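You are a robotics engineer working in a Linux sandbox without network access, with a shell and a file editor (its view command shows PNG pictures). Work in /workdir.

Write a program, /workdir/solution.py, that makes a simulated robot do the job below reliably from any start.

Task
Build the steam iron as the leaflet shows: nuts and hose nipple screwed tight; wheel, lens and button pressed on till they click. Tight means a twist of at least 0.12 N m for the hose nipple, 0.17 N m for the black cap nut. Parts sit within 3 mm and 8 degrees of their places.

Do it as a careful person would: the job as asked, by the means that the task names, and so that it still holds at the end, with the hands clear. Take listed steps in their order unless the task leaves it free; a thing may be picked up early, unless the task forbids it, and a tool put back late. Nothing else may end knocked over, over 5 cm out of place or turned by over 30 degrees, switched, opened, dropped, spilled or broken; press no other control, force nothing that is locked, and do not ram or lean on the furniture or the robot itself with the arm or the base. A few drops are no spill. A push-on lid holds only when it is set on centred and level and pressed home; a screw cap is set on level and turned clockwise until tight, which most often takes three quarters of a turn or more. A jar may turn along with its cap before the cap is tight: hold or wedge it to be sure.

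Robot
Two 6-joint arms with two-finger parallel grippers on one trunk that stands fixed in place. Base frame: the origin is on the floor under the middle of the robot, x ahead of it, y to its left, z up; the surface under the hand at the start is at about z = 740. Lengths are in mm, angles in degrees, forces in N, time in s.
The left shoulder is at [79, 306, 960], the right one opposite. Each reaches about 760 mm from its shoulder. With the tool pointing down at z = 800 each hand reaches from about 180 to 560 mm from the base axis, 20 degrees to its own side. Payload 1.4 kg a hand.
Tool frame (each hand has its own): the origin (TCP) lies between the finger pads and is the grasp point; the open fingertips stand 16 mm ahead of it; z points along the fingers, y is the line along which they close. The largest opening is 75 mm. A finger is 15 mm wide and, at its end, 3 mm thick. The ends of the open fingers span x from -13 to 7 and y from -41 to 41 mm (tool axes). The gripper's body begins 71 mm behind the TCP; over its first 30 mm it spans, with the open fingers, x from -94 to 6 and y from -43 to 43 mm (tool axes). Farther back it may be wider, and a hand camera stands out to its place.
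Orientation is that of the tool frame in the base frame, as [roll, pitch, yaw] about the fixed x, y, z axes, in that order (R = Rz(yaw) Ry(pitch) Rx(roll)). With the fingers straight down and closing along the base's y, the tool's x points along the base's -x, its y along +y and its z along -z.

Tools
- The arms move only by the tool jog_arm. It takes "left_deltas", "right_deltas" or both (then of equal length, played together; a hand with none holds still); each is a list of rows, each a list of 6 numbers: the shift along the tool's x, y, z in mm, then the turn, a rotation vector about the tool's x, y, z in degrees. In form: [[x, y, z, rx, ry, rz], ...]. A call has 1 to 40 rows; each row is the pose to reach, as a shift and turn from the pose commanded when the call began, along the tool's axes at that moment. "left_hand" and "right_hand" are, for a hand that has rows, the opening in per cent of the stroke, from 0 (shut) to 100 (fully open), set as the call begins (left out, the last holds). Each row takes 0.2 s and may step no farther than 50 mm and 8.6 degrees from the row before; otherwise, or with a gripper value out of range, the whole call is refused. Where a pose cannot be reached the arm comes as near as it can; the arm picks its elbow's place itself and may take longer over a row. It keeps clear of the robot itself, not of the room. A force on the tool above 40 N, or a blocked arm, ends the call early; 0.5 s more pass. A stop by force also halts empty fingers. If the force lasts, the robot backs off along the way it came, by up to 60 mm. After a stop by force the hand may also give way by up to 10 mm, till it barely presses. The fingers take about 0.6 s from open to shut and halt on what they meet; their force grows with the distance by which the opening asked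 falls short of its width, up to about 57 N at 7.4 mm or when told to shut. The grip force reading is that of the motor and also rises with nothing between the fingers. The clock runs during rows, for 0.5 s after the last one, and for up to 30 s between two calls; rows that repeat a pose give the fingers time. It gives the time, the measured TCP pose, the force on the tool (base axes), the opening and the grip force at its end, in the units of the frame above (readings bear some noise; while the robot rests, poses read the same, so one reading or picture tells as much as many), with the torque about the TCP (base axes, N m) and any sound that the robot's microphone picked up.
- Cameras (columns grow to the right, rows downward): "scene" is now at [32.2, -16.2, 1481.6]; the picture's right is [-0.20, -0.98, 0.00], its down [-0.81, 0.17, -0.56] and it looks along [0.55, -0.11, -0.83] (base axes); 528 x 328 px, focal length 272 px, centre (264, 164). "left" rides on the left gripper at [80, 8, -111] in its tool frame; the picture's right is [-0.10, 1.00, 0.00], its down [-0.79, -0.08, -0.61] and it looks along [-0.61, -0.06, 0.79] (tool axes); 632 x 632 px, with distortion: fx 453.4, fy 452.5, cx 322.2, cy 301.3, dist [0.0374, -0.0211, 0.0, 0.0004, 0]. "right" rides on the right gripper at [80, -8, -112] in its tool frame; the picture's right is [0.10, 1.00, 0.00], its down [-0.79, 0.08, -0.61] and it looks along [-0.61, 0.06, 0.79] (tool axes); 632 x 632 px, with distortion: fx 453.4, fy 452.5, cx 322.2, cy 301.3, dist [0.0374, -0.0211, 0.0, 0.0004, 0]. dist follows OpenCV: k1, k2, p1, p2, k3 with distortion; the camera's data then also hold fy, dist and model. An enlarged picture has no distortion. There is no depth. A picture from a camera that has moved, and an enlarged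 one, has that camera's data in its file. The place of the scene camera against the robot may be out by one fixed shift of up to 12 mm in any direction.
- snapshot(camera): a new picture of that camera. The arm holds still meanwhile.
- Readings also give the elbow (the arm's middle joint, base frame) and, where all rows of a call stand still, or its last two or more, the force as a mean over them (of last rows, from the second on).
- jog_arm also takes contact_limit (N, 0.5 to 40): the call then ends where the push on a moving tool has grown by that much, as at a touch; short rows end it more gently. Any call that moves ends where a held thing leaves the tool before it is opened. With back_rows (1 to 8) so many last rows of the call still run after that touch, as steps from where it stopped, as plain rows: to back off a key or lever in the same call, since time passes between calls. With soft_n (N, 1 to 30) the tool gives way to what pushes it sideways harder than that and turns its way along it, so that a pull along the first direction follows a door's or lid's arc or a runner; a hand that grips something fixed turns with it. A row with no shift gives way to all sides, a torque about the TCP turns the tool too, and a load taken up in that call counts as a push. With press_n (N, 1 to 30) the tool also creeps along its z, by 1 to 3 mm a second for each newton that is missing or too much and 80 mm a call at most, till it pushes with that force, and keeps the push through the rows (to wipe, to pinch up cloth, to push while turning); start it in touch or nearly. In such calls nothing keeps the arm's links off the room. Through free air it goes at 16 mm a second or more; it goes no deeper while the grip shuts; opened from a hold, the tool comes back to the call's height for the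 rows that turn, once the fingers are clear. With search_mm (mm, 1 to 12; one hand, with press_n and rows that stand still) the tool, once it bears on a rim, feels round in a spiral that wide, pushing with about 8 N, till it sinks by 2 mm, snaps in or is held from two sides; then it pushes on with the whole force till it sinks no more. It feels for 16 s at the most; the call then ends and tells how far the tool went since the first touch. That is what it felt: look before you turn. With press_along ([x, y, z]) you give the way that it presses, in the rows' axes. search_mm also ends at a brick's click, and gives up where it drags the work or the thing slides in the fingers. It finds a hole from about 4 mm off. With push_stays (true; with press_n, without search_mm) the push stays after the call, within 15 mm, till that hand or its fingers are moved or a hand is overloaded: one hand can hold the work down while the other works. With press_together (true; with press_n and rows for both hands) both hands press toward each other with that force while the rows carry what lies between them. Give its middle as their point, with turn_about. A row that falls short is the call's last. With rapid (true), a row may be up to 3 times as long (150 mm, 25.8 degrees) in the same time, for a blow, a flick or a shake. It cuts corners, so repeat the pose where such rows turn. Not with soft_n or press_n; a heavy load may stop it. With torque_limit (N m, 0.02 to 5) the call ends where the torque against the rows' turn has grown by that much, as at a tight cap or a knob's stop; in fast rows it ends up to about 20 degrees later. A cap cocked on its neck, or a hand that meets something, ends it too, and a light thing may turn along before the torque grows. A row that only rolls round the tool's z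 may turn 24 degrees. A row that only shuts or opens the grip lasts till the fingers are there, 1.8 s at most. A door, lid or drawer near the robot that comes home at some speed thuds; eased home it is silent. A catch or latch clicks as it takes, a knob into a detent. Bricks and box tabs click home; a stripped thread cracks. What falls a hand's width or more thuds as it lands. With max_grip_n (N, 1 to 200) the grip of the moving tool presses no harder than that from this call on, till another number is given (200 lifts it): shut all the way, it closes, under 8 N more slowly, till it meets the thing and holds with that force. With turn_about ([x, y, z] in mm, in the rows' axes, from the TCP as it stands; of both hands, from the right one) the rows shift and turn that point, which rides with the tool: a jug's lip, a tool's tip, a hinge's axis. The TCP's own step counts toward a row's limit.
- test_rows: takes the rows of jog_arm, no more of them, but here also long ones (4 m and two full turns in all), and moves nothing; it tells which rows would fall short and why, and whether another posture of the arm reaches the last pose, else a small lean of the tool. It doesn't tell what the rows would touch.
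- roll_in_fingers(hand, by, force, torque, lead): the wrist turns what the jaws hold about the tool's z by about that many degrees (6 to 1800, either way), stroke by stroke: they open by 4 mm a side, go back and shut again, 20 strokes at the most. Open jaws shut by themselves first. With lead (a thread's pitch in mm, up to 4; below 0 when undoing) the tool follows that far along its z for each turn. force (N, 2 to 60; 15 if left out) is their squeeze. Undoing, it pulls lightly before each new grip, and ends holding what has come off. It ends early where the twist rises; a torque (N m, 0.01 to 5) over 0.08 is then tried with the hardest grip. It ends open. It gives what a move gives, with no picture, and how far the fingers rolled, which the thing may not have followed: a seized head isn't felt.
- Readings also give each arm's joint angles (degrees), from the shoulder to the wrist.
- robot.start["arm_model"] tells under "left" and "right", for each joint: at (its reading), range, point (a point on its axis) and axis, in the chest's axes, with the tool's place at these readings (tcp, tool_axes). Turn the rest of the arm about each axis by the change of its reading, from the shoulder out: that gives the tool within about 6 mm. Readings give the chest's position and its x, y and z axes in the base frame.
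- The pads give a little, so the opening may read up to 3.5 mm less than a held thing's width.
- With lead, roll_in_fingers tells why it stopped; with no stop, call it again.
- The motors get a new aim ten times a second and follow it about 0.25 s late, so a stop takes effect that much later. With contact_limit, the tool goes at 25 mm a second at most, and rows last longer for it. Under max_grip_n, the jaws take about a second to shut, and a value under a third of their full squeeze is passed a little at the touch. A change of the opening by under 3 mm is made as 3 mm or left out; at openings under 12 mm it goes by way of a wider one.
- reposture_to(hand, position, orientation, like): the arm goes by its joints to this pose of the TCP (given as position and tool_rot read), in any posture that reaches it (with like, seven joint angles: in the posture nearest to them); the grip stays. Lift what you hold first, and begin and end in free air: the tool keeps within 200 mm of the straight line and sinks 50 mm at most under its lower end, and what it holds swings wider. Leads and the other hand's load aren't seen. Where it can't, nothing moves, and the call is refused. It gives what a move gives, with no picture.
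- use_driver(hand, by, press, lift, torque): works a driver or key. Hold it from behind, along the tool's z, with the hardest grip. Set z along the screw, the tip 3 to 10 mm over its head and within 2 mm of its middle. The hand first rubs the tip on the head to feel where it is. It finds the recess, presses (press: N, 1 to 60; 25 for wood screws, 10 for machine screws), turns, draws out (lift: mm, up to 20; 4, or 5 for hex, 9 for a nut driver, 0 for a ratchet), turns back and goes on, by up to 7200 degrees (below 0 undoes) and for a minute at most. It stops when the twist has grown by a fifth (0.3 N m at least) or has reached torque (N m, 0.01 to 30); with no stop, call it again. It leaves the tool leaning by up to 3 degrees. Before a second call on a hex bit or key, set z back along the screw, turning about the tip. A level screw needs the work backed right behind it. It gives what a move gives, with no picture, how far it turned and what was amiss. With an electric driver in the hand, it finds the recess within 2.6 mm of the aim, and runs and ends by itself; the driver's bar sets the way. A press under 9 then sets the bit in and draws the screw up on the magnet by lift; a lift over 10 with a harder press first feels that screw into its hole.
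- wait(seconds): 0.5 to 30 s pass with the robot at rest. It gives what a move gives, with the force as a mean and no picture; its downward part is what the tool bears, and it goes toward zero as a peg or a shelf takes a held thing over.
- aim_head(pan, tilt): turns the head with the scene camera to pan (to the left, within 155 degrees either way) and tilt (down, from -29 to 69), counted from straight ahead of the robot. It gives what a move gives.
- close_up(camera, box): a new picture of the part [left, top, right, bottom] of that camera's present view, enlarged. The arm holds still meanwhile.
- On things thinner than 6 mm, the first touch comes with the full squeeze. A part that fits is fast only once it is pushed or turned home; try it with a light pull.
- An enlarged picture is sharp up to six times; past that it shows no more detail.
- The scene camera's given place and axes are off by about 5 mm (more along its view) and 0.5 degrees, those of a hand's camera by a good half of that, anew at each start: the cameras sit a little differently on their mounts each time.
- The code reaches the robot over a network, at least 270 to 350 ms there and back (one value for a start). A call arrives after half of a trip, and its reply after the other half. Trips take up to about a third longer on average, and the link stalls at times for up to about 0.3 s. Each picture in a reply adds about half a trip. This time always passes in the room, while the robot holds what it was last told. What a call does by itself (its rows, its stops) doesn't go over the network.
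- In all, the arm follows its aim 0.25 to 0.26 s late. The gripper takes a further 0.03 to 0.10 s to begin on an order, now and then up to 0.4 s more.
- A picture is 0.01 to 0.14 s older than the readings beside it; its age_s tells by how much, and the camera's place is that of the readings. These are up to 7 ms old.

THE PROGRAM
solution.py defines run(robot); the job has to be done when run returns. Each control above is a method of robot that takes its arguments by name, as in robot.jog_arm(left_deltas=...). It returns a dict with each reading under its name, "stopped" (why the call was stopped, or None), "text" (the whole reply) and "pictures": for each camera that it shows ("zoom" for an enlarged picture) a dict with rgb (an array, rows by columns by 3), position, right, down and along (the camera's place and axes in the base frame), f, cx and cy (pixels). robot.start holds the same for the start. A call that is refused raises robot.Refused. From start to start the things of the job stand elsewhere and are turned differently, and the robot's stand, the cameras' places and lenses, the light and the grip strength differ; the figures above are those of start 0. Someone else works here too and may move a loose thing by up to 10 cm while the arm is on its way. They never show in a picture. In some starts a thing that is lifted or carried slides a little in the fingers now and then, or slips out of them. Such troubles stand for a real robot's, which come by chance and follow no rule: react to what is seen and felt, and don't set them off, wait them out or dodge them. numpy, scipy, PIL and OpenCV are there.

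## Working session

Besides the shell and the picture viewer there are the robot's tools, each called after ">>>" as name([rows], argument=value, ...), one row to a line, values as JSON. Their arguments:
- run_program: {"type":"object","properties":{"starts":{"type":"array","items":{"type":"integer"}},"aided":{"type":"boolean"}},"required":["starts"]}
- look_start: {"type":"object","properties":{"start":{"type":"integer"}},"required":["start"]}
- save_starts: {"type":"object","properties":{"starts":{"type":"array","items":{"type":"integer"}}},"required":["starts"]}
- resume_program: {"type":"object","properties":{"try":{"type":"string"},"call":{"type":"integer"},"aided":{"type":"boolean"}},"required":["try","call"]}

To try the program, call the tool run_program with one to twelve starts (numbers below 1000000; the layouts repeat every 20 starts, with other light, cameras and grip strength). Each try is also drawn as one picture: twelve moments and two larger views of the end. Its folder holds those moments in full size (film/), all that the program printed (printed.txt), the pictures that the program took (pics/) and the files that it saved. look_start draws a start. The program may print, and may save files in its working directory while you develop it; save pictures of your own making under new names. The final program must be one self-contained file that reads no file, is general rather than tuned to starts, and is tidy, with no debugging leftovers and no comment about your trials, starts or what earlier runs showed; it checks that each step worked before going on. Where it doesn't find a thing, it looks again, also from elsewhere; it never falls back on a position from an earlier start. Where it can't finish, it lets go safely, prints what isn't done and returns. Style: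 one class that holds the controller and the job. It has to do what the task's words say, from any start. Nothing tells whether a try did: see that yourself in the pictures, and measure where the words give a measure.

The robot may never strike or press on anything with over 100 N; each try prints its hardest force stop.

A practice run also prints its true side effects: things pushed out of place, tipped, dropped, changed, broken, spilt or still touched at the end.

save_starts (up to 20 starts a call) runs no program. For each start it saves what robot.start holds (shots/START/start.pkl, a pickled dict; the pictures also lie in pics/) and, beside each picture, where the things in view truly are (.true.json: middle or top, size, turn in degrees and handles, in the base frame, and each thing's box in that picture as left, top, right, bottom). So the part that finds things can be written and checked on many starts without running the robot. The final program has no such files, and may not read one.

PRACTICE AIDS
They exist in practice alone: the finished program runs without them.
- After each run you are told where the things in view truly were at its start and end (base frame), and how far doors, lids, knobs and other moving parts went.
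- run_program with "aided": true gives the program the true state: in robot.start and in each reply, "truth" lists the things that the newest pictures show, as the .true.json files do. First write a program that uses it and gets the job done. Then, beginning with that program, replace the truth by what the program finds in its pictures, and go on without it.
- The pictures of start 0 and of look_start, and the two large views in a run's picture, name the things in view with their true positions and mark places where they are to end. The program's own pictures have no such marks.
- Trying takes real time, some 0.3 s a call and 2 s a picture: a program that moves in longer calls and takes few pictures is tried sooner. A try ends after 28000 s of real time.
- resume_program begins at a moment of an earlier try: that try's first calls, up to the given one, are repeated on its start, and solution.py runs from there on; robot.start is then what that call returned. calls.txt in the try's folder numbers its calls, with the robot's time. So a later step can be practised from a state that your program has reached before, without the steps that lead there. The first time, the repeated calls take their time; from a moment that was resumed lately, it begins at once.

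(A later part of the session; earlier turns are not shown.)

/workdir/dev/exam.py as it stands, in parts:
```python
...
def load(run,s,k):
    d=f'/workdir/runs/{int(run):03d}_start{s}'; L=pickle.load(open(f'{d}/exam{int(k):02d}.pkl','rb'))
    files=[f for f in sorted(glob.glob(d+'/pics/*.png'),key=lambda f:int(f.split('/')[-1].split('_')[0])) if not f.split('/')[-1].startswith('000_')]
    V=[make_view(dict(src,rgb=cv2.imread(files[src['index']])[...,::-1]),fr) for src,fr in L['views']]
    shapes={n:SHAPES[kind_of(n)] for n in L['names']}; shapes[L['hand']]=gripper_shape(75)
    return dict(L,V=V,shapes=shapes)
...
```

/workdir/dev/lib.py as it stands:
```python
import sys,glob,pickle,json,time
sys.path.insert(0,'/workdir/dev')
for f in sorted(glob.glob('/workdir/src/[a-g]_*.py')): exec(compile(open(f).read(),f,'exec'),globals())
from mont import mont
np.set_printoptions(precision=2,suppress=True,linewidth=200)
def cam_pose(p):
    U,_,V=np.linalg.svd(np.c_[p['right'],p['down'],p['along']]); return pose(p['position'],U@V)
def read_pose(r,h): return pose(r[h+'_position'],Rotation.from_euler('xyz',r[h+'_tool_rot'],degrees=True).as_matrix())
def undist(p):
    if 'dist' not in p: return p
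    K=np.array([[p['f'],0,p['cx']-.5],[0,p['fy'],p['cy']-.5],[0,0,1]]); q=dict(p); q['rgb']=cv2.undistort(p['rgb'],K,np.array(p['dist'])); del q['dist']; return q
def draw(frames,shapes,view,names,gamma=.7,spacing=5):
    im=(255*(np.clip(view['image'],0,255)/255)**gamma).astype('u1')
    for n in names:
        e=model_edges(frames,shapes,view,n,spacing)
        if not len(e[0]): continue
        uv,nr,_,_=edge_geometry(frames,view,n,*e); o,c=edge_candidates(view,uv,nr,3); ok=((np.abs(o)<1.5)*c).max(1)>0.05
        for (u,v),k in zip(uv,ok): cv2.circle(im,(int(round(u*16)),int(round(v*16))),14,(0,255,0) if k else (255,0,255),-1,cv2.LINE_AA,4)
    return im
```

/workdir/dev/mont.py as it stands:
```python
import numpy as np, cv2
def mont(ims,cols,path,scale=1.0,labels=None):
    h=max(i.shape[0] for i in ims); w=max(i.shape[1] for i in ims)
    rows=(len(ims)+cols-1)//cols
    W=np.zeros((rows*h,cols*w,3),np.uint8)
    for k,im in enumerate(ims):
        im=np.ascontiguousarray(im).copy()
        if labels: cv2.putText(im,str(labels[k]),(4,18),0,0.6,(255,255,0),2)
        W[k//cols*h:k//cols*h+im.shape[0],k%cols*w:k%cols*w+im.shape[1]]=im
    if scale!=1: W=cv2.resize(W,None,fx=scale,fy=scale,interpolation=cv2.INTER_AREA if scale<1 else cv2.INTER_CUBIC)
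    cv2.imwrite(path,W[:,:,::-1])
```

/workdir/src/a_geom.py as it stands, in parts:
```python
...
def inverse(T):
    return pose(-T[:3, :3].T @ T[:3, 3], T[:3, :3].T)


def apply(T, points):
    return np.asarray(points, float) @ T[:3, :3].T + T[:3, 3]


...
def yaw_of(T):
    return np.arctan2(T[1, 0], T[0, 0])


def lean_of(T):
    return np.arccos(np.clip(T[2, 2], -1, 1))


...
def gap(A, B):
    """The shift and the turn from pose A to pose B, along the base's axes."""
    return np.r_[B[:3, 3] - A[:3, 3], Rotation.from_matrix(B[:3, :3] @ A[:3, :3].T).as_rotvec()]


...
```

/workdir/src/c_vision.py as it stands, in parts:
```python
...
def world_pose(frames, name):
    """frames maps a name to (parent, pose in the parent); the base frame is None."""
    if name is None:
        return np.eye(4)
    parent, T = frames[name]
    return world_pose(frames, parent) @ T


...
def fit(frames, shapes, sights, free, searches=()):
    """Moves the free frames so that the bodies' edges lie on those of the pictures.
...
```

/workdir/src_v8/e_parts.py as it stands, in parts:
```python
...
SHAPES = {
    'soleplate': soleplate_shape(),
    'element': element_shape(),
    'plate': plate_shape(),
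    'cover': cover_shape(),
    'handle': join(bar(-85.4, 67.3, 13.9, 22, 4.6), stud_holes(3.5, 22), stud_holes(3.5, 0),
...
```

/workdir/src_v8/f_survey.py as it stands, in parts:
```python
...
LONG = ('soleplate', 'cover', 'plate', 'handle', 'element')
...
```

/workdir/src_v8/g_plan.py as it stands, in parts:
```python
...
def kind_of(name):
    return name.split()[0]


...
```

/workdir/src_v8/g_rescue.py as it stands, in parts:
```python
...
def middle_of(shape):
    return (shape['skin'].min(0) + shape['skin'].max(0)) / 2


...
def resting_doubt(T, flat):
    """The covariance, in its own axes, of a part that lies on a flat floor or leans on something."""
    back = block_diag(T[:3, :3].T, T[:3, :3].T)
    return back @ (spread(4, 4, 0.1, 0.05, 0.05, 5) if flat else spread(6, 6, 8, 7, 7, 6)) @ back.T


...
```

View /tmp/a.png

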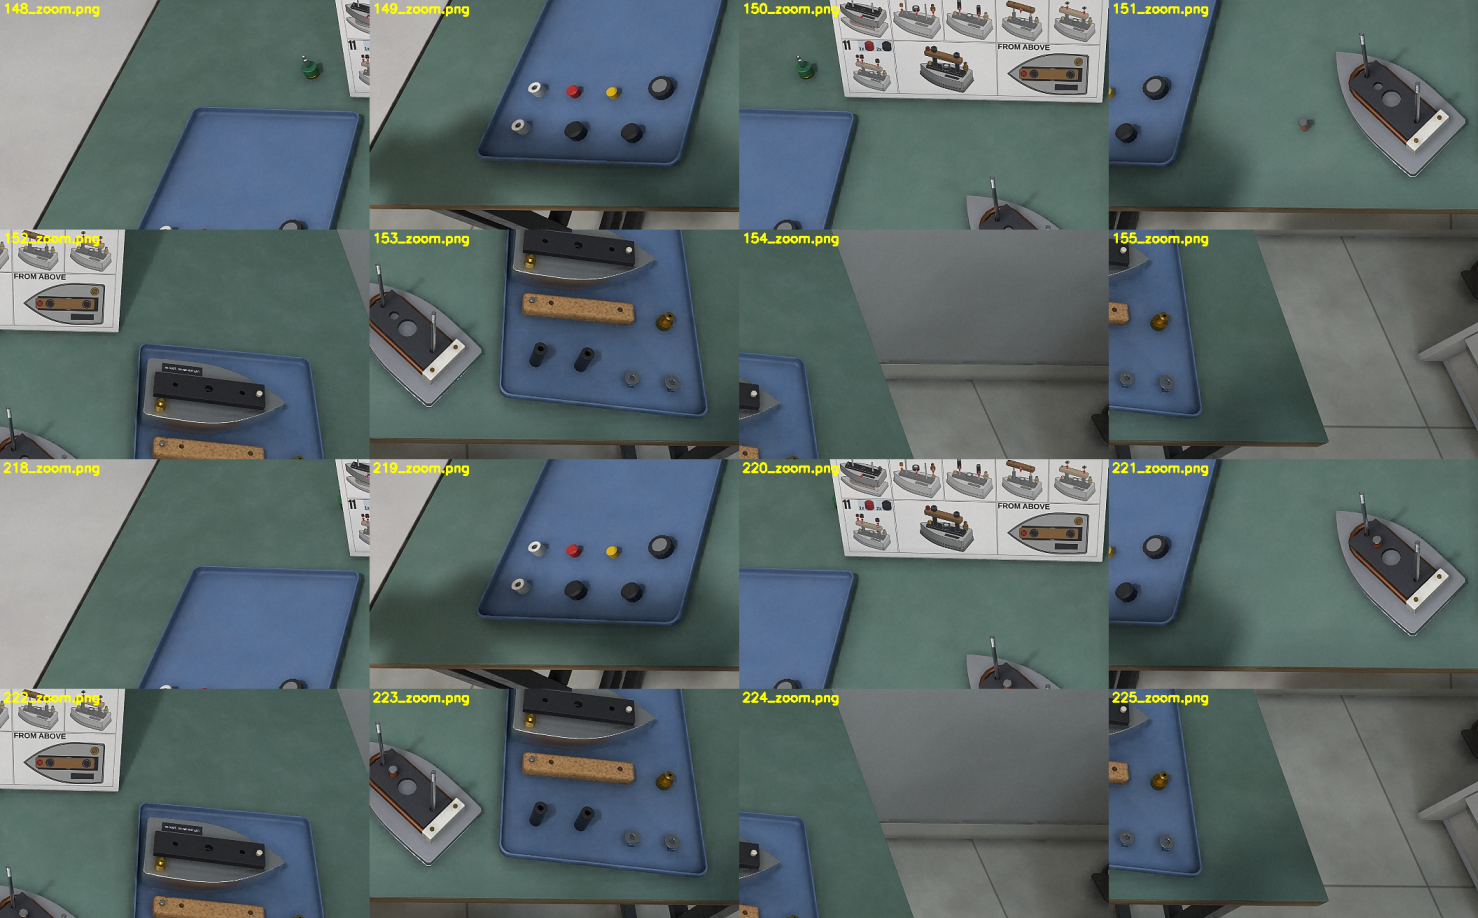

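```bash
cd /workdir/dev; cat > exam4.py <<'E'
from exam import *
import os
out=[]
files=sorted(glob.glob('/workdir/runs/0*/exam*.pkl'))[int(sys.argv[1])::2]
for f in files:
    run,s=f.split('/')[-2].split('_start'); k=int(f[-6:-4])
    try:
        L=load(run,s,k); name,hand,views=L['name'],L['hand'],L['V']; R=[]
        if kind_of(name) in LONG: guesses=L['guesses'][:12]
        else: guesses=L['guesses']
        for T,flat in guesses:
            frames,support,_=fit({**L['frames'],name:(None,T)},L['shapes'],[(v,name) for v in views],{hand:L['prior'],name:resting_doubt(T,flat)},[(v,[name]) for v in views])
            R.append(dict(T0=T,flat=flat,T=frames[name][1],hand=frames[hand][1],support=support))
        things=L['known']['things'] if isinstance(L['known'],dict) else L['known'] or []
        out.append(dict(run=run,s=s,k=k,name=name,R=R,hand0=L['frames'][hand][1],things=things))
    except Exception as e: print(f,repr(e))
pickle.dump(out,open(f'/tmp/exam4_{sys.argv[1]}.pkl','wb'))
E
(OMP_NUM_THREADS=1 python3 exam4.py 0 & OMP_NUM_THREADS=1 python3 exam4.py 1; wait) 2>&1 | tail -5; ls -la /tmp/exam4*
python3 - <<'E'
from lib import *
L=pickle.load(open('/workdir/runs/030_start131/look031.pkl','rb'))
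F=L['fitted']
P=world_pose(F,'plate 1'); fu=world_pose(F,'fuse 2')
print(P[:3,3],np.degrees(yaw_of(P)),fu[:3,3],apply(inverse(P),fu[:3,3]), (inverse(P)@F['left'][1]))
E
```

```text
-rw-r--r-- 1 agent agent 1288354 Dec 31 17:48 /tmp/exam4_0.pkl
-rw-r--r-- 1 agent agent 1282519 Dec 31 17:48 /tmp/exam4_1.pkl
[501.46 317.   744.  ] -88.50131784406432 [516.12 200.33 743.99] [117.02  11.6    0.01] [[-0.97 -0.    0.24  0.58]
 [ 0.    1.    0.01  8.9 ]
 [-0.24  0.01 -0.97 41.88]
 [ 0.    0.    0.    1.  ]]
```

```bash
cd /workdir; cat src/g_plan.py; sed -n 95,173p src/a_geom.py; sed -n 150,158p runs/030_start131/calls.txt
```

```text
# ----------------------------------------------------------------------------- the job and the ways to hold its parts

IRON = 'soleplate'

# In the leaflet's order: part, its seat on the soleplate, the height at which its foot meets its guide, how it ends.
STEPS = (
    ('element', (0, 0, SOLE_TOP), PAD_TOP, 'lay'),
    ('plate', (0, 0, PAD_TOP), STUD_TOP, 'slide'),
    ('fuse', (FUSE_X, 0, PAD_TOP), PLATE_TOP, 'push'),
    ('thermostat', (0, 0, PAD_TOP), PLATE_TOP, 'lay'),
    ('spacer', (-STUD_X, 0, PLATE_TOP), STUD_TOP, 'slide'),
    ('spacer', (STUD_X, 0, PLATE_TOP), STUD_TOP, 'slide'),
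    ('cover', (0, 0, STRIP_TOP - 45.3), STUD_TOP - 33, 'slide'),
    ('wheel', (0, 0, STRIP_TOP + 1), PAD_TOP + 45, 'snap'),
    ('lens', (LENS_X, 0, STRIP_TOP), STRIP_TOP + 6, 'snap'),
    ('nipple', (*STUB, STRIP_TOP), STRIP_TOP + 9.2, 'screw'),
    ('post', (-STUD_X, 0, STRIP_TOP), STUD_TOP, 'slide'),
    ('post', (STUD_X, 0, STRIP_TOP), STUD_TOP, 'slide'),
    ('handle', (0, 0, POST_TOP), STUD_TOP, 'slide'),
    ('washer', (-STUD_X, 0, HANDLE_TOP), STUD_TOP, 'slide'),
    ('washer', (STUD_X, 0, HANDLE_TOP), STUD_TOP, 'slide'),
    ('nut', (-STUD_X, 0, HANDLE_TOP + 2.8), STUD_TOP, 'screw'),
    ('nut', (STUD_X, 0, HANDLE_TOP + 2.8), STUD_TOP, 'screw'),
    ('button', (BUTTON_X, 0, HANDLE_TOP), HANDLE_TOP + 6, 'snap'),
)
KINDS = [step[0] for step in STEPS]
TIGHT = {'nipple': 0.12, 'nut': 0.17}

# The parts whose seat moves with another part than the soleplate.
GUIDES = {'fuse': 'plate', 'thermostat': 'plate', 'wheel': 'thermostat', 'lens': 'cover', 'nipple': 'cover',
          'button': 'handle'}

# Where a part is gripped: x, y and the height of the fingertips; the tool's yaws in the part's frame; the width held.
GRIPS = {
    'soleplate': [((x, 0, z), range(0, 360, 15), 5.8) for x in (-STUD_X, STUD_X) for z in (70, 100, 131)],
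    'element': [((68, 21, 11), (90,), 15.8), ((68, -21, 11), (-90,), 15.8), ((68, 0, 5), (0, 180), 66)],
    'plate': [((x, 0, 2), (0, 180), 51.7) for x in (-32, 0, 32)],
    'cover': [((x, 0, 37.5), (0, 180), 37.7) for x in (-25, 0, 25)]
    + [((*STUB, 46.5), (-78, -64, -50, 102, 116, 130), 7.7), ((LENS_X, 0, 46.3), (-104, -90, -76, 76, 90, 104), 8)],
    'handle': [((x, 0, 6), (0, 180), 27.8) for x in (-25, 0, 25)],
    'fuse': [((0, 0, 11), (0,), 11.6)],
    'thermostat': [((0, 0, 26), (0,), 9), ((0, 0, 38), (0,), 6)],
    'spacer': [((0, 0, 5), (0,), 16)],
    'wheel': [((0, 0, 4), (0,), 31)],
    'lens': [((0, 0, 3), (0,), 14)],
    'nipple': [((0, 0, 2.5), (0,), 20.2)],
    'post': [((0, 0, 20), (0,), 16.9)],
    'washer': [((0, 0, -3), (0,), 18.6)],
    'nut': [((0, 0, 3), (0,), 22.4)],
    'button': [((0, 0, 3), (0,), 15.4)],
}
TILTS = (0, -13, 13, -24, 24, 35, 44, 50, 55)
PAD = np.array([0.0, 0.0, 9.0])
# The gripper is taken to be larger by this share of the distance from its pads, since its angle is not exact.
FLARE = 0.04
WORKROOM = make_shape(hulls=[cuboid((-120, 100), (-60, 60), (0, 220))])
ROBOT = make_shape(hulls=[cuboid((100, 172), (-450, 450), (TABLE, 925))])


def kind_of(name):
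    return name.split()[0]


def names_of(kind):
    return ['%s %d' % (kind, index) for index, other in enumerate(KINDS) if other == kind]


@functools.lru_cache(None)
def holds(kind):
    """The tool poses in a part's frame by which it can be held: with widths, costs and whether they hold it firmly."""
    found = []
    for ((x, y, z), yaws, width), tilt in itertools.product(GRIPS[kind], TILTS):
        for yaw in np.radians(yaws):
            T = tool_pose((0, 0, 0), yaw, np.radians(tilt)) @ pose(-PAD)
            tip = apply(T, fingertips(0))[:, 2].min()
            cost, firm = (tilt / 20) ** 2 + (width < 8) + 5 * (width > 60), kind != 'cover' or width > 10
            if kind == IRON:
                cost, firm = cost + 8 * np.cos(yaw) ** 2 + z / 60, abs(np.cos(yaw)) < 0.4 and z < 120
            elif not firm:
                cost += 12 * abs(np.cos(yaw - np.arctan2(y, x))) + 4 * (x < 0)
            elif kind != 'element':
                cost += abs(x) / 50
            found.append((pose((x, y, z - tip)) @ T, width, cost + 4 * (not firm), firm))
    return [np.array(column) for column in zip(*found)]


# The hold by which the element's loop points straight ahead, and where a part lies when the loop draws it.
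RAKE = np.abs(holds('element')[0][:, 0, 2] + np.sin(np.radians(44))).argmin()
LOOP_X, LOOP_SLACK = -40.5, 11.3


def spins(kind):
    """The turns about its axis that leave a part the same."""
    return np.array([level((0, 0, 0), yaw) for yaw in np.radians([0] if kind in LONG else range(0, 360, 15))])


def solid_world(bodies):
    """Joins (shape, pose) pairs to one shape in their common frame."""
    solids = [(normals @ T[:3, :3].T, offsets - normals @ T[:3, :3].T @ T[:3, 3], apply(T, centre), radius)
              for shape, T in bodies for normals, offsets, centre, radius in shape['solids']]
    return {'skin': np.vstack([apply(T, shape['skin']) for shape, T in bodies]), 'solids': solids}


def distance(solids, points, limit):
    """How far points stay outside of convex solids, up to limit; negative within them."""
    if len(points):
        centres, radii = (np.array([solid[k] for solid in solids]) for k in (2, 3))
        near = cdist(centres, points) < radii[:, None] + limit
        for k in np.flatnonzero(near.any(1)):
            limit = min(limit, (points[near[k]] @ solids[k][0].T + solids[k][1]).max(1).min())
    return limit


def clearance(shape, T, world, limit):
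    points, skin = apply(T, shape['skin']), world['skin']
    skin = skin[((skin > points.min(0) - limit) & (skin < points.max(0) + limit)).all(1)]
    return distance(world['solids'], points, distance(shape['solids'], apply(inverse(T), skin), limit))


def crowding(T, width, world, floor):
    """What it costs to have the gripper this near to other things and its body this near to the floor."""
    for flare, cost in ((FLARE, 0), (0, 4)):
        shape = gripper_shape(round(width), flare)
        if apply(T, shape['skin'][shape['skin'][:, 2] < -30])[:, 2].min() > floor + 10 - 100 * flare:
            room = clearance(shape, T, world, 6.0)
            if room > 0.8:
                return cost + 3 * (1 - room / 6) ** 2
    return np.inf


def opening_for(width, room):
    return min(width + 2 * room, 75.0)


@functools.lru_cache(None)
def built_before(index):
    return solid_world([(SHAPES[IRON], np.eye(4))] + [(SHAPES[step[0]], pose(step[1])) for step in STEPS[:index]])


def seating(index, T, width):
    """What it costs in a step to have the tool at T on the soleplate, and how far above T it lets go."""
    _, seat, entry, ending = STEPS[index]
    best = (np.inf, 0)
    for drop in (0, 5, 10, 20, 30, 42) if ending == 'slide' else (0,):
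        if drop / 12 < best[0] and drop <= max(entry - seat[2] - 7, 0):
            cost = crowding(lifted(T, drop), opening_for(width, 3), built_before(index), 0)
            best = min(best, (drop / 12 + cost, drop))
    return best


@functools.lru_cache(None)
def seatings(index):
    """For a step, by hold and spin: the tool's pose on the soleplate and its cost."""
    kind, seat = STEPS[index][:2]
    grips, widths, _, firm = holds(kind)
    tools = pose(seat) @ spins(kind) @ grips[:, None]
    costs = [[seating(index, T, width)[0] if able else np.inf for T in row]
             for row, width, able in zip(tools, widths, firm)]
    return tools, np.array(costs)


def carried_doubt(grip, doubt):
    """A covariance about the pads, in the tool's axes, as one of the part that is held by this grip."""
    R, p = grip[:3, :3], apply(grip, PAD)
    move = np.block([[R, np.cross(p, R.T).T], [np.zeros((3, 3)), R]])
    return move @ doubt @ move.T


def longest_run(flags):
    """The slice of the longest stretch of true flags."""
    edges = np.flatnonzero(np.diff(np.r_[0, flags, 0])).reshape(-1, 2)
    return slice(*max(edges, key=np.ptp, default=(0, 0)))
    pitch = np.array([q[1], q[1] + q[2] - FOREARM_BEND, q[1] + q[2] + q[3]])
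    swing = turn(2, q[0])
    R = swing @ turn(1, pitch[2]) @ turn(0, q[4]) @ turn(2, q[5])
    return pose(arm_base(hand) + swing @ [20 + links @ np.sin(pitch), 0, links @ np.cos(pitch)] + R @ HAND, R)


def joints(hand, T):
    """Joint angles for tool poses; the arm is taken as stretched where a pose lies too far."""
    R = T[..., :3, :3]
    x, y, z = np.moveaxis(T[..., :3, 3] - R @ HAND - arm_base(hand), -1, 0)
    swing = np.arctan2(y, x)
    c, s = np.cos(swing)[..., None], np.sin(swing)[..., None]
    ahead, aside = c * R[..., 0, :] + s * R[..., 1, :], c * R[..., 1, :] - s * R[..., 0, :]
    pitch = np.arctan2(ahead[..., 2], R[..., 2, 2]) % (2 * np.pi)
    r, z = np.hypot(x, y) - 20 - WRIST * np.sin(pitch), z - WRIST * np.cos(pitch)
    bend = np.arccos(np.clip((r * r + z * z - UPPER_ARM ** 2 - FOREARM ** 2) / (2 * UPPER_ARM * FOREARM), -1, 1))
    shoulder = np.arctan2(r, z) - np.arctan2(FOREARM * np.sin(bend), UPPER_ARM + FOREARM * np.cos(bend))
    elbow = bend + FOREARM_BEND
    return np.stack([swing, shoulder, elbow, pitch - shoulder - elbow,
                     -np.arcsin(np.clip(aside[..., 2], -1, 1)), np.arctan2(aside[..., 0], aside[..., 1])], -1)


def strain(q):
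    """Grows from 0 as joints come near their limits, and is infinite beyond them."""
    room = np.minimum(q - JOINT_LOW, JOINT_HIGH - q) / np.radians([10, 10, 22, 10, 10, 14])
    return np.where(room < 0, np.inf, 3 * np.clip(1 - room, 0, 1) ** 2).sum(-1)


def bounded(q):
    """Joint angles brought to their limits; an overstretched arm keeps its direction and the tool its slant."""
    lack = np.clip(JOINT_LOW[2] - 0.03 - q[..., 2:3], 0, None)
    return (q + lack * [0, -0.49, 1, -0.51, 0, 0]).clip(JOINT_LOW - 0.03, JOINT_HIGH + 0.03)


def lifted(T, height):
    return pose((0, 0, height)) @ T


def swung(hand, T, height):
    """T raised by the shoulder joint alone."""
    shoulder = level(arm_base(hand), joints(hand, T)[0]) @ pose((20, 0, 0))
    local = inverse(shoulder) @ T
    return shoulder @ pose(R=turn(1, -height / local[0, 3])) @ local


def gap(A, B):
    """The shift and the turn from pose A to pose B, along the base's axes."""
    return np.r_[B[:3, 3] - A[:3, 3], Rotation.from_matrix(B[:3, :3] @ A[:3, :3].T).as_rotvec()]


def nudged(T, change):
    return pose(T[:3, 3] + change[:3], Rotation.from_rotvec(change[3:]).as_matrix() @ T[:3, :3])


def span(change):
    """The length of a shift or, if that takes longer, of a turn."""
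    return max(np.linalg.norm(change[:3]), 330 * np.linalg.norm(change[3:]))


def line(A, B):
    change = gap(A, B)
    return [nudged(A, share * change) for share in np.linspace(0, 1, int(span(change) / 8) + 2)]


def slopes(function, x):
    """How the pose that function gives shifts and turns with each of its arguments."""
    T = function(x)
    return np.array([gap(T, function(x + step)) for step in 1e-4 * np.eye(len(x))]).T / 1e-4


def paced(hand, path, speed, last):
    """Picks a joint goal for each row from a dense path: speed mm apart at most, slowing to last at the end."""
    tools = [forward(hand, q) for q in path]
    lengths = np.cumsum([0] + [span(gap(A, B)) + 1e-6 for A, B in zip(tools, tools[1:])])
    marks, step = [lengths[-1]], last
    while marks[-1] > 1.2 * step:
        marks.append(marks[-1] - step)
        step = min(1.7 * step, speed, 6 + 0.45 * marks[-1])
    return list(np.array([np.interp(marks[::-1], lengths, angles) for angles in np.transpose(path)]).T)
150 339.4 s jog_arm
151 347.9 s jog_arm
152 348.3 s snapshot
153 351.2 s jog_arm
154 353.0 s jog_arm
155 354.8 s jog_arm
156 360.4 s jog_arm
157 360.7 s snapshot
158 363.4 s jog_arm
```

```bash
cd /workdir; sed -n '203,216p' runs/030_start131/log.txt | cut -c1-250; cd dev; python3 - <<'E'
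from lib import *
for k in (31,32,37,38,39):
    L=pickle.load(open('/workdir/runs/030_start131/look%03d.pkl'%k,'rb'))
    F=L['fitted']; print(k,F['left'][1][:3,2:].T.round(2).tolist(), world_pose(F,'fuse 2')[:3,3], L['width'])
import os
fs=sorted(glob.glob('/workdir/runs/030_start131/pics/*.png'),key=lambda f:int(os.path.basename(f).split('_')[0]))
print([os.path.basename(f) for f in fs if 180<int(os.path.basename(f).split('_')[0])<240])
E
ls ../runs/030_start131/film
```

```text
 404.8 c185    drive left 17 left deg [0.13, 0.44, -0.19, 0.27, 0.1, 0.11] mm [-1.41  0.32 -2.05] F [-0.1, 0.6, 0.5] w 51.50 q [-42, 45, 79, 50, 12, 47]
 404.8 c185 seated plate 31.80 False
 406.0 c186    drive left 1 left deg [0.0, -0.07, 0.0, 0.07, 0.0, 0.01] mm [-0.08  0.31  0.85] F [-1.7, 2.1, -1.8] w 51.50 q [-42, 45, 79, 50, 12, 47]
 409.7 c188    drive left 7 left deg [0.0, -0.3, -0.41, 0.26, -0.0, -0.14] mm [-0.07 -1.52  3.67] F [-0.1, -0.3, -4.2] w 59.30 q [-42, 41, 62, 72, 12, 48]
 409.7 c191   look 38 1.5s [0.73 0.69] left hand moved [0.69 0.69 0.24 0.11 0.09 0.14] sole0:0.71/230 cove0:0.58/203 hand0:0.65/63 post0:0.72/38 post0:0.76/30 wash0:0.60/23 wash0:0.56/21 elem0:0.71/153 plat0:0.69/122 sole1:0.72/403 hand1:0.69/23 post
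 409.7 c191 check plate 1 0.39 [-0.69 -0.16] False
 409.7 c191 way fuse 2 1.11 left 1 4
 421.1 c192    drive left 37 left deg [0.24, 0.27, -2.34, 0.55, -0.01, 0.24] mm [9.25 3.46 7.27] F [-13.2, 0.1, 2.3] w 22.40 q [-2, 63, 57, 66, 15, -86]
 421.1 c193   look 39 0.3s [0.3] left hand moved [ 2.13  0.38  0.14 -0.35 -0.23 -0.09] whee0:0.68/187 lens0:0.78/59 butt0:0.71/58 fuse0:0.30/49
 421.1 c193   look 40 0.3s [0.1] left hand moved [ 2.23 -0.38  0.05 -0.4  -0.19 -0.14] whee0:0.68/187 lens0:0.78/58 butt0:0.72/58 fuse0:0.10/44
 421.1 c196   look 41 0.6s [0.28] left hand moved [ 1.06  0.52  0.74 -0.02 -0.1   0.17] whee0:0.68/187 lens0:0.79/58 butt0:0.77/57 fuse0:0.28/49 fuse1:0.21/134 sole2:0.78/61 whee2:0.77/89 nut 2:0.00/11 spac2:0.77/25 lens2:0.77/34 butt2:0.75/37 fuse2:
 421.1 c196   look 42 0.8s [0.07] left hand moved [ 0.94  0.33  0.41  0.14 -0.13  0.05] whee0:0.67/187 lens0:0.79/58 butt0:0.77/57 fuse0:0.07/87 fuse1:0.06/237 sole2:0.78/61 whee2:0.77/89 nut 2:0.00/11 spac2:0.77/25 lens2:0.77/34 butt2:0.75/37 fuse2:
 421.1 c196 SETBACK 2 the fuse is not seen where it was ('take', 'fuse', 'left', np.int64(1)) 
 426.3 c197    drive left 1 left deg [0.0, 0.0, 0.0, 0.03, 0.0, 0.0] mm [-0.47  0.17 -0.06] F [-6.7, 0.6, 0.2] w 22.40 q [-2, 63, 57, 66, 15, -86]
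31 [[0.02, -0.24, -0.97], [510.36, 316.65, 785.87]] [516.12 200.33 743.99] 62.9
32 [[-0.03, -0.2, -0.98], [364.09, 3.72, 907.13]] [518.33 200.15 744.  ] 51.5
37 [[-0.01, -0.23, -0.97], [368.02, -3.07, 887.37]] [518.33 200.15 744.  ] 51.5
38 [[-0.01, -0.23, -0.97], [368.82, -2.47, 917.69]] [518.33 200.15 744.  ] 59.3
39 [[-0.06, -0.23, -0.97], [509.21, 195.65, 783.19]] [520.34 195.14 744.  ] 22.4
['181_left.png', '186_left.png', '191_left.png', '192_zoom.png', '193_zoom.png', '199_left.png', '200_zoom.png', '201_zoom.png', '203_left.png', '204_zoom.png', '205_zoom.png', '208_left.png', '209_zoom.png', '210_zoom.png', '213_left.png', '214_zoom.png', '215_zoom.png', '220_left.png', '221_zoom.png', '222_zoom.png', '225_left.png', '226_left.png', '227_zoom.png', '228_zoom.png', '234_scene.png', '235_zoom.png', '236_zoom.png', '237_zoom.png', '238_zoom.png', '239_zoom.png']
00_0s.png
01_74s.png
02_133s.png
03_259s.png
04_411s.png
05_553s.png
06_716s.png
07_883s.png
08_1009s.png
09_1162s.png
10_1344s.png
11_1585s.png
```

```bash
cd /workdir/dev; cat > exam5.py <<'E'
from lib import *
D=sorted(pickle.load(open('/tmp/exam4_0.pkl','rb'))+pickle.load(open('/tmp/exam4_1.pkl','rb')),key=lambda d:(d['run'],int(d['s']),d['k']))
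KEY={'plate':'pressure plate','handle':'cork handle','wheel':'wheel','thermostat':'thermostat'}
for d in D:
    kind=kind_of(d['name']); sh=SHAPES[kind]; R=d['R']
    S=np.array([r['support'] for r in R]); shares,counts=S[...,0],S[...,1]
    part=(shares-0.2)*counts/(np.median(counts,0)+15)
    bonus=np.array([0.04*r['flat']+0.04*(r['T0'][2,2]>0.85)-0.04*(r['T0'][2,2]<-0.85 and kind in LONG) for r in R])
    old=0.2+part.mean(1)+bonus
    mv=np.array([apply(r['T'],middle_of(sh))-apply(r['T0'],middle_of(sh)) for r in R])
    hm=np.array([gap(d['hand0'],r['hand'])[:3] for r in R])
    i=old.argmax(); mid=apply(R[i]['T'],middle_of(sh))
    tr=[t for t in d['things'] if KEY.get(kind,kind) in t['name']]
    dist=min([np.linalg.norm(np.array(t['centre'][:2])-mid[:2]) for t in tr],default=-1)
    if d['s']=='131' and kind=='fuse': dist=np.linalg.norm(mid[:2]-(525,200))
    print(d['run'],d['s'],d['k'],kind,'old %.2f hand %.2f'%(old[i],0.2+part[i,:2].mean()),shares[i].round(2),counts[i].astype(int),'%d%s'%(np.degrees(lean_of(R[i]['T'])),'F'*int(R[i]['flat'])),'mv',mv[i].round().astype(int),'hm',hm[i].round().astype(int),'d %d'%dist)
E
python3 exam5.py | sed 's/  */ /g; s/\[ /[/g' | awk '$2!=131 || NR%2==0 || /d [0-9]$|d [12][0-9]$/'
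```

```text
018 2 1 nut old 0.74 hand 0.71 [0.68 0.7 0.61] [89 217 52] 0F mv [0 0 0] hm [2 -1 -1] d 24
018 2 2 post old 0.55 hand 0.58 [0.74 0.77 0.68] [41 99 2] 0F mv [-2 0 0] hm [-2 -1 -1] d 4
018 2 3 thermostat old 0.67 hand 0.64 [0.66 0.71 0.71] [106 241 62] 90F mv [-11 -12 0] hm [1 -1 1] d 21
018 2 4 thermostat old 0.59 hand 0.57 [0.59 0.74 0.56] [94 214 68] 90F mv [3 10 0] hm [1 2 0] d 22
018 2 5 thermostat old 0.79 hand 0.76 [0.72 0.74 0.66] [122 286 75] 0F mv [-4 2 0] hm [1 0 0] d 22
018 2 6 spacer old 0.36 hand 0.35 [0.46 0.42 0.33] [24 56 18] 39 mv [0 -13 -17] hm [-1 -2 0] d 551
018 2 7 spacer old 0.33 hand 0.34 [0.35 0.35 0. ] [43 105 0] 90F mv [-11 6 0] hm [1 -1 0] d 491
018 2 8 spacer old 0.36 hand 0.45 [0.48 0.43 0. ] [33 78 0] 69 mv [11 -7 0] hm [-1 1 0] d 308
018 2 9 spacer old 0.48 hand 0.55 [0.57 0.57 0. ] [48 110 0] 27 mv [-17 30 10] hm [1 -1 0] d 647
018 2 10 spacer old 0.47 hand 0.54 [0.51 0.58 0. ] [49 113 0] 29 mv [-20 32 8] hm [1 -2 0] d 647
018 2 11 spacer old 0.47 hand 0.55 [0.56 0.58 0. ] [46 111 0] 28 mv [-13 26 2] hm [1 -1 0] d 645
018 2 12 spacer old 0.44 hand 0.51 [0.58 0.62 0. ] [39 89 0] 25 mv [25 12 0] hm [-2 -1 0] d 692
018 2 13 spacer old 0.43 hand 0.48 [0.49 0.6 0. ] [46 109 0] 21 mv [-4 26 1] hm [0 -1 0] d 653
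018 2 14 spacer old 0.46 hand 0.53 [0.6 0.66 0. ] [38 91 0] 24 mv [25 10 -2] hm [-2 -1 0] d 684
018 2 15 spacer old 0.50 hand 0.60 [0.6 0.59 0. ] [51 121 0] 32 mv [-32 24 3] hm [2 -1 0] d 636
018 2 16 spacer old 0.48 hand 0.62 [0.61 0.61 0. ] [61 140 0] 81 mv [-22 10 13] hm [1 -1 0] d 651
018 2 17 spacer old 0.36 hand 0.20 [0.24 0.16 0.62] [42 101 15] 89F mv [11 -11 0] hm [0 -1 4] d 690
018 2 18 spacer old 0.56 hand 0.58 [0.83 0.65 0.5 ] [40 97 29] 26 mv [1 -7 5] hm [2 -5 -2] d 165
018 2 19 nipple old 0.42 hand 0.48 [0.73 0.7 0.43] [43 104 34] 154 mv [3 -1 -13] hm [8 -2 3] d 21
018 15 1 post old 0.63 hand 0.66 [0.79 0.86 0.7 ] [47 119 17] 90F mv [0 -3 0] hm [2 -6 1] d 14
018 15 2 post old 0.75 hand 0.74 [0.8 0.84 0.78] [65 158 20] 0F mv [-1 6 0] hm [-4 3 1] d 13
018 15 3 plate old 0.74 hand 0.75 [0.75 0.78 0.69] [293 439 100] 4 mv [2 4 -9] hm [1 -2 1] d 10
018 15 4 handle old 0.75 hand 0.72 [0.71 0.7 0.73] [223 327 96] 20 mv [-12 6 7] hm [0 -4 -1] d 15
018 15 5 handle old 0.56 hand 0.53 [0.47 0.48 0.52] [244 361 112] 28 mv [1 -6 -14] hm [-2 -1 2] d 35
018 15 6 button old 0.61 hand 0.68 [0.72 0.71 0.61] [62 144 7] 89F mv [0 0 0] hm [2 -1 1] d -1
018 15 7 button old 0.74 hand 0.76 [0.8 0.82 0.78] [62 149 10] 0F mv [-2 1 0] hm [0 -2 1] d 11
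018 15 8 nut old 0.58 hand 0.60 [0.61 0.64 0.49] [67 156 40] 89F mv [-2 5 0] hm [1 -2 2] d 9
019 3 1 cover old 0.81 hand 0.77 [0.78 0.8 0.79] [403 597 302] 6 mv [-5 0 -20] hm [2 -2 -1] d 17
019 8 1 plate old 0.78 hand 0.74 [0.76 0.77 0.7 ] [236 353 107] 0F mv [0 0 0] hm [1 2 -1] d 14
019 11 1 cover old 0.73 hand 0.73 [0.71 0.74 0.66] [402 591 96] 5 mv [-15 4 7] hm [-4 -2 -3] d 5
019 17 1 element old 0.77 hand 0.74 [0.78 0.76 0.72] [307 448 234] 8 mv [2 -1 -19] hm [3 0 -7] d 16
020 3 1 cover old 0.77 hand 0.73 [0.74 0.76 0.76] [406 599 266] 14 mv [-7 1 -7] hm [0 -1 0] d 18
020 3 2 cover old 0.82 hand 0.73 [0.73 0.75 0.77] [508 754 369] 0F mv [2 -2 0] hm [-1 -2 2] d 17
020 3 3 plate old 0.81 hand 0.80 [0.78 0.81 0.72] [235 351 154] 15 mv [-6 -17 -11] hm [3 -4 0] d 15
020 3 4 plate old 0.78 hand 0.73 [0.75 0.77 0.7 ] [255 381 98] 0F mv [0 3 0] hm [2 0 -1] d 16
020 3 5 washer old 0.63 hand 0.68 [0.77 0.79 0.41] [53 124 8] 0F mv [1 0 0] hm [0 -1 -1] d 18
020 3 6 element old 0.83 hand 0.76 [0.78 0.78 0.77] [310 451 196] 0F mv [0 0 0] hm [-2 -4 1] d 40
020 3 7 plate old 0.69 hand 0.69 [0.71 0.73 0.63] [200 295 143] 17 mv [-2 1 -7] hm [1 1 1] d 107
020 3 8 cover old 0.73 hand 0.96 [0.78 0.76 0.14] [279 415 357] 10 mv [1 -25 -4] hm [5 11 -5] d 24
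020 8 1 plate old 0.75 hand 0.75 [0.77 0.78 0.56] [252 377 95] 0F mv [0 -1 0] hm [8 5 -12] d 20
020 8 2 cover old 0.80 hand 0.76 [0.77 0.79 0.78] [379 560 302] 5 mv [-9 1 -3] hm [-1 1 -2] d 14
020 8 3 cover old 0.85 hand 0.81 [0.81 0.84 0.77] [431 641 178] 0F mv [1 1 0] hm [-1 1 0] d 16
020 8 4 washer old 0.36 hand 0.44 [0.43 0.52 0. ] [42 98 0] 89 mv [-2 -4 1] hm [0 0 0] d 369
020 8 5 washer old 0.47 hand 0.48 [0.62 0.62 0.54] [36 79 6] 40 mv [12 -20 -4] hm [2 -1 1] d 356
020 8 6 washer old 0.35 hand 0.46 [0.45 0.35 0.14] [71 165 22] 66 mv [-29 -3 20] hm [2 -1 -1] d 435
020 8 7 washer old 0.42 hand 0.47 [0.45 0.46 0. ] [61 143 0] 2 mv [-27 11 36] hm [2 -1 -1] d 448
020 8 8 washer old 0.43 hand 0.46 [0.37 0.3 0.29] [90 173 16] 22 mv [-23 9 50] hm [2 -6 1] d 33
020 8 9 washer old 0.50 hand 0.58 [0.61 0.45 0. ] [64 156 0] 41 mv [-3 16 25] hm [0 -1 -1] d 66
020 8 10 plate old 0.71 hand 0.72 [0.74 0.76 0.62] [252 377 90] 3 mv [-7 -2 0] hm [2 0 1] d 16
020 8 11 plate old 0.84 hand 0.78 [0.8 0.82 0.78] [238 356 133] 0F mv [-1 1 0] hm [0 -1 3] d 13
020 8 12 cover old 0.82 hand 0.74 [0.76 0.76 0.76] [399 590 269] 0F mv [0 0 0] hm [0 0 0] d 14
020 11 1 plate old 0.75 hand 0.76 [0.77 0.81 0.65] [234 349 131] 18 mv [-2 -2 -2] hm [1 -2 0] d 7
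020 11 2 cover old 0.74 hand 0.73 [0.74 0.75 0.7 ] [466 687 108] 8 mv [-10 1 5] hm [-3 0 -2] d 6
020 11 3 cover old 0.84 hand 0.79 [0.8 0.82 0.72] [465 689 350] 0F mv [3 -5 0] hm [4 -4 -1] d 6
020 11 4 element old 0.80 hand 0.72 [0.73 0.76 0.75] [312 455 188] 0F mv [0 0 0] hm [2 -2 1] d 8
020 17 1 element old 0.77 hand 0.75 [0.78 0.77 0.72] [320 468 239] 7 mv [1 0 -7] hm [6 -1 -2] d 16
020 17 2 washer old 0.72 hand 0.64 [0.71 0.63 0.76] [46 109 35] 0F mv [3 -3 0] hm [-1 -1 1] d 12
020 17 3 plate old 0.85 hand 0.79 [0.81 0.83 0.77] [227 339 161] 0F mv [0 1 0] hm [1 -7 0] d 18
020 17 4 cover old 0.80 hand 0.75 [0.76 0.79 0.79] [318 468 417] 8 mv [-8 2 -16] hm [8 1 -4] d 15
020 17 5 cover old 0.82 hand 0.73 [0.74 0.75 0.77] [525 782 421] 0F mv [-3 1 0] hm [-2 1 -1] d 12
020 17 6 handle old 0.74 hand 0.75 [0.8 0.78 0.46] [151 222 45] 0F mv [0 3 0] hm [10 11 -11] d 14
020 17 7 plate old 0.77 hand 0.74 [0.74 0.77 0.77] [262 392 112] 0 mv [-5 -2 -8] hm [4 -2 -1] d 16
020 17 8 plate old 0.85 hand 0.79 [0.82 0.81 0.8 ] [248 372 165] 0F mv [-5 0 0] hm [-5 1 -2] d 16
021 100 1 element old 0.84 hand 0.78 [0.81 0.8 0.77] [316 460 192] 0F mv [0 0 0] hm [1 -4 -2] d 16
021 100 2 element old 0.85 hand 0.79 [0.81 0.81 0.77] [314 458 191] 0F mv [0 0 0] hm [0 -1 0] d 16
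021 100 3 element old 0.84 hand 0.77 [0.79 0.79 0.78] [327 478 192] 0F mv [0 0 0] hm [4 -16 2] d 16
021 101 1 nut old 0.82 hand 0.83 [0.81 0.82 0.66] [79 194 41] 0F mv [0 1 0] hm [3 0 -2] d 7
021 106 1 cover old 0.86 hand 0.80 [0.79 0.8 0.77] [421 623 200] 0F mv [0 0 0] hm [1 4 0] d 19
021 106 2 cover old 0.84 hand 0.78 [0.79 0.82 0.75] [388 574 201] 0F mv [0 0 0] hm [-21 2 5] d 20
021 109 1 nut old 0.80 hand 0.78 [0.77 0.78 0.71] [78 191 41] 0F mv [0 0 0] hm [3 -1 -2] d 8
021 112 1 element old 0.80 hand 0.72 [0.77 0.72 0.75] [313 456 181] 0F mv [0 0 0] hm [6 -1 0] d 17
021 112 2 lens old 0.72 hand 0.71 [0.72 0.84 0.66] [51 124 30] 0F mv [0 0 0] hm [3 0 0] d 15
021 114 1 spacer old 0.74 hand 0.69 [0.79 0.87 0.83] [38 92 26] 0F mv [0 0 0] hm [3 0 1] d 8
021 115 1 cover old 0.28 hand 0.31 [0.39 0.3 0.09] [297 439 157] 4 mv [-24 14 -24] hm [-54 28 -58] d -1
021 115 2 cover old 0.25 hand 0.15 [0.16 0.15 0.29] [411 533 291] 23 mv [30 25 35] hm [73 -32 16] d -1
021 115 3 cover old 0.29 hand 0.29 [0.33 0.35 0.17] [333 491 208] 16 mv [28 -4 0] hm [-36 -9 10] d 296
021 115 4 cover old 0.28 hand 0.32 [0.39 0.33 0.03] [302 448 127] 7 mv [-6 -9 -22] hm [-13 10 -82] d -1
021 115 5 cover old 0.23 hand 0.19 [0.18 0.16 0. ] [151 217 4] 34 mv [18 -6 0] hm [-26 -5 0] d -1
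021 115 6 cover old 0.27 hand 0.29 [0.33 0.33 0.09] [366 541 135] 21 mv [36 -1 5] hm [-23 -4 0] d 306
021 115 7 cover old 0.34 hand 0.46 [0.45 0.45 0.06] [130 187 86] 95 mv [-12 -6 -17] hm [25 36 35] d 212
021 115 8 cover old 0.29 hand 0.36 [0.41 0.33 0.02] [303 446 181] 5 mv [-8 4 8] hm [5 30 -62] d -1
021 115 9 cover old 0.22 hand 0.13 [0.12 0.13 0.28] [329 490 146] 31 mv [4 12 27] hm [47 -19 -27] d -1
021 115 10 cover old 0.17 hand 0.21 [0.29 0.26 0.3 ] [58 87 45] 154 mv [-25 -7 4] hm [-5 13 -32] d 281
021 115 11 cover old 0.28 hand 0.31 [0.4 0.32 0.06] [296 439 134] 9 mv [3 6 13] hm [-20 21 -44] d -1
021 115 12 cover old 0.23 hand 0.31 [0.34 0.29 0.05] [360 529 144] 94 mv [11 8 16] hm [-32 21 -24] d -1
021 115 13 cover old 0.23 hand 0.16 [0.17 0.16 0.25] [327 487 163] 34 mv [-4 -6 53] hm [49 -27 -15] d -1
021 115 14 cover old 0.31 hand 0.33 [0.34 0.33 0. ] [381 498 54] 12 mv [-1 3 9] hm [-41 25 -36] d 291
021 115 15 cover old 0.35 hand 0.47 [0.56 0.51 0.04] [86 125 67] 104 mv [-15 -6 -31] hm [20 36 11] d 216
021 116 1 element old 0.80 hand 0.73 [0.76 0.74 0.73] [322 470 179] 0F mv [0 0 0] hm [1 0 0] d 7
021 116 2 element old 0.78 hand 0.70 [0.72 0.72 0.74] [321 468 180] 0F mv [0 0 0] hm [1 16 -3] d 7
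022 101 1 plate old 0.86 hand 0.82 [0.85 0.85 0.77] [235 352 135] 0F mv [2 -4 0] hm [2 -1 -1] d 10
022 101 2 handle old 0.75 hand 0.71 [0.72 0.79 0.64] [184 274 109] 0F mv [-5 12 0] hm [-3 8 1] d 11
022 101 3 element old 0.84 hand 0.79 [0.8 0.82 0.74] [299 442 197] 0F mv [-1 5 0] hm [0 5 2] d 6
023 120 1 cover old 0.87 hand 0.81 [0.82 0.84 0.76] [402 599 363] 0F mv [0 0 0] hm [-3 3 -1] d -1
023 120 2 cover old 0.87 hand 0.81 [0.82 0.84 0.77] [416 618 370] 0F mv [0 0 0] hm [-3 3 -1] d -1
023 123 1 element old 0.80 hand 0.72 [0.77 0.71 0.77] [318 463 203] 0F mv [0 0 0] hm [-4 -8 2] d -1
023 123 2 element old 0.80 hand 0.71 [0.74 0.71 0.79] [309 450 198] 0F mv [0 0 0] hm [-2 4 1] d -1
028 131 1 element old 0.84 hand 0.77 [0.81 0.79 0.83] [294 428 114] 0F mv [0 0 0] hm [-19 4 2] d -1
030 126 1 element old 0.33 hand 0.32 [0.35 0.26 0.29] [212 306 111] 93 mv [5 -3 -24] hm [-7 -20 5] d -1
030 126 2 element old 0.86 hand 0.79 [0.8 0.82 0.8 ] [322 469 178] 0F mv [33 -8 0] hm [21 4 1] d -1
030 131 2 fuse old 0.47 hand 0.48 [0.5 0.6 0.44] [63 143 13] 89F mv [4 0 0] hm [6 -2 -1] d 4
030 131 4 fuse old 0.43 hand 0.49 [0.54 0.63 0. ] [62 141 0] 90F mv [-2 -2 0] hm [0 0 0] d 1
030 131 6 fuse old 0.33 hand 0.33 [0.54 0.58 0. ] [16 31 0] 26 mv [-1 5 -10] hm [0 0 0] d 249
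030 131 8 fuse old 0.47 hand 0.48 [0.59 0.52 0.37] [62 142 21] 89F mv [-3 0 0] hm [2 -2 -1] d 1
030 131 10 fuse old 0.49 hand 0.55 [0.6 0.6 0.46] [70 162 16] 94 mv [1 -3 -3] hm [2 0 1] d 1
030 131 12 fuse old 0.39 hand 0.11 [0.17 0.11 0.5 ] [45 94 31] 89F mv [3 -14 0] hm [1 3 0] d 268
030 131 14 fuse old 0.50 hand 0.55 [0.59 0.61 0.35] [66 146 23] 90F mv [-2 0 0] hm [-17 -3 0] d 1
030 131 16 fuse old 0.50 hand 0.59 [0.62 0.71 0. ] [65 146 0] 89F mv [2 -2 0] hm [-7 -7 1] d 7
030 131 18 fuse old 0.40 hand 0.30 [0.35 0.35 0.4 ] [43 73 32] 29 mv [14 3 3] hm [-43 46 -16] d 161
030 131 20 fuse old 0.45 hand 0.52 [0.52 0.47 0. ] [77 186 0] 37 mv [-1 -2 12] hm [-10 11 -31] d 341
030 131 22 fuse old 0.46 hand 0.42 [0.52 0.43 0.34] [75 114 36] 0F mv [6 -6 0] hm [-3 48 58] d 329
030 131 24 fuse old 0.48 hand 0.53 [0.64 0.44 0.3 ] [87 199 30] 32 mv [5 8 20] hm [-5 -25 -22] d 106
030 131 26 fuse old 0.72 hand 0.81 [0.68 0.6 0.36] [64 155 35] 3 mv [-8 12 9] hm [39 -3 -8] d 285
030 131 28 fuse old 0.48 hand 0.52 [0.61 0.47 0.46] [72 171 15] 30 mv [-8 1 5] hm [-29 14 -20] d 177
030 131 30 fuse old 0.56 hand 0.54 [0.49 0.41 0.5 ] [105 218 40] 21 mv [-19 27 12] hm [-1 22 -56] d 545
030 131 32 fuse old 0.58 hand 0.66 [0.79 0.69 0.37] [49 119 7] 37 mv [-1 -7 -8] hm [0 -35 14] d 498
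030 131 33 fuse old 0.46 hand 0.51 [0.53 0.58 0.36] [66 146 16] 90F mv [-2 0 0] hm [-17 -3 0] d 1
030 131 34 fuse old 0.58 hand 0.65 [0.81 0.62 0.34] [45 107 35] 53 mv [-5 0 6] hm [11 50 -41] d 186
030 131 35 fuse old 0.49 hand 0.52 [0.57 0.58 0.45] [66 147 20] 90F mv [3 0 0] hm [-10 -3 0] d 7
030 131 36 fuse old 0.45 hand 0.52 [0.64 0.47 0.33] [49 114 34] 55 mv [-12 1 7] hm [27 46 -54] d 185
030 131 37 fuse old 0.49 hand 0.58 [0.6 0.7 0. ] [67 146 0] 89F mv [1 -5 0] hm [-7 -9 1] d 10
030 131 38 fuse old 0.50 hand 0.51 [0.52 0.4 0.51] [61 138 34] 65 mv [-1 -11 18] hm [28 -3 -46] d 196
030 131 40 fuse old 0.54 hand 0.69 [0.8 0.57 0.24] [55 134 33] 61 mv [8 -11 42] hm [42 19 -47] d 225
030 131 41 fuse old 0.29 hand 0.17 [0.22 0.13 0.51] [72 166 35] 12 mv [12 7 -24] hm [-17 -7 -3] d 12
030 131 42 fuse old 0.34 hand 0.28 [0.39 0.24 0.35] [49 106 5] 0F mv [13 -2 0] hm [-2 -5 1] d 209
030 131 44 fuse old 0.31 hand 0.33 [0.34 0.34 0.12] [51 124 34] 48 mv [-16 3 27] hm [18 -6 1] d 274
030 131 46 fuse old 0.35 hand 0.36 [0.43 0.37 0. ] [45 96 0] 14 mv [8 -19 -18] hm [-4 5 0] d 262
030 131 48 fuse old 0.35 hand 0.29 [0.38 0.28 0.43] [56 122 29] 90F mv [1 11 0] hm [-2 -2 2] d 134
030 131 50 fuse old 0.29 hand 0.24 [0.31 0.21 0.28] [53 123 36] 89F mv [-5 0 0] hm [1 -7 -2] d 242
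030 131 52 fuse old 0.28 hand 0.32 [0.35 0.32 0.19] [49 105 30] 60 mv [8 11 -1] hm [-9 -6 -3] d 161
030 131 54 fuse old 0.34 hand 0.25 [0.3 0.22 0.29] [64 154 37] 0F mv [9 -20 0] hm [1 -6 4] d 129
030 131 56 fuse old 0.75 hand 0.94 [0.66 0.56 0.25] [100 207 41] 8 mv [2 11 24] hm [18 6 -39] d 507
030 131 58 fuse old 0.48 hand 0.62 [0.51 0.44 0. ] [109 212 0] 66 mv [-8 -2 28] hm [42 7 -14] d 593
030 131 59 fuse old 0.28 hand 0.20 [0.26 0.15 0.38] [77 179 36] 17 mv [1 1 -10] hm [-4 8 1] d 4
030 131 60 fuse old 0.34 hand 0.24 [0.28 0.2 0.32] [63 139 35] 0F mv [0 -4 0] hm [-1 -13 4] d 187
030 131 62 fuse old 0.35 hand 0.35 [0.36 0.35 0.41] [59 133 34] 67 mv [-26 2 29] hm [6 -9 -2] d 274
030 131 64 fuse old 0.32 hand 0.25 [0.27 0.24 0.4 ] [51 109 34] 90F mv [6 9 0] hm [3 11 -3] d 258
030 131 66 fuse old 0.53 hand 0.56 [0.52 0.58 0.49] [71 171 19] 10 mv [0 -9 -5] hm [0 -1 0] d 179
030 131 68 fuse old 0.27 hand 0.13 [0.18 0.09 0.52] [67 153 20] 18 mv [-19 15 -6] hm [-5 12 -1] d 269
030 131 70 fuse old 0.31 hand 0.32 [0.39 0.29 0.33] [53 114 34] 58 mv [-2 -10 36] hm [3 7 -1] d 142
030 131 72 fuse old 0.26 hand 0.24 [0.28 0.22 0.36] [46 102 32] 52 mv [20 2 -13] hm [-8 -5 -2] d 176
030 131 74 fuse old 0.62 hand 0.74 [0.65 0.51 0.28] [86 172 40] 9 mv [1 10 26] hm [18 5 -38] d 509
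030 131 76 fuse old 0.58 hand 0.67 [0.79 0.68 0.37] [49 119 7] 36 mv [-1 -6 -9] hm [1 -32 14] d 497
030 132 1 plate old 0.79 hand 0.79 [0.8 0.84 0.74] [251 374 141] 10 mv [-5 0 -6] hm [4 1 0] d -1
030 132 2 plate old 0.83 hand 0.78 [0.8 0.83 0.75] [217 326 134] 0F mv [0 0 0] hm [-1 0 -1] d -1
030 140 1 spacer old 0.72 hand 0.71 [0.77 0.83 0.71] [48 115 22] 0F mv [0 0 0] hm [8 -4 3] d -1
030 141 1 spacer old 0.74 hand 0.71 [0.8 0.87 0.82] [40 98 24] 0F mv [0 0 0] hm [1 0 0] d -1
```

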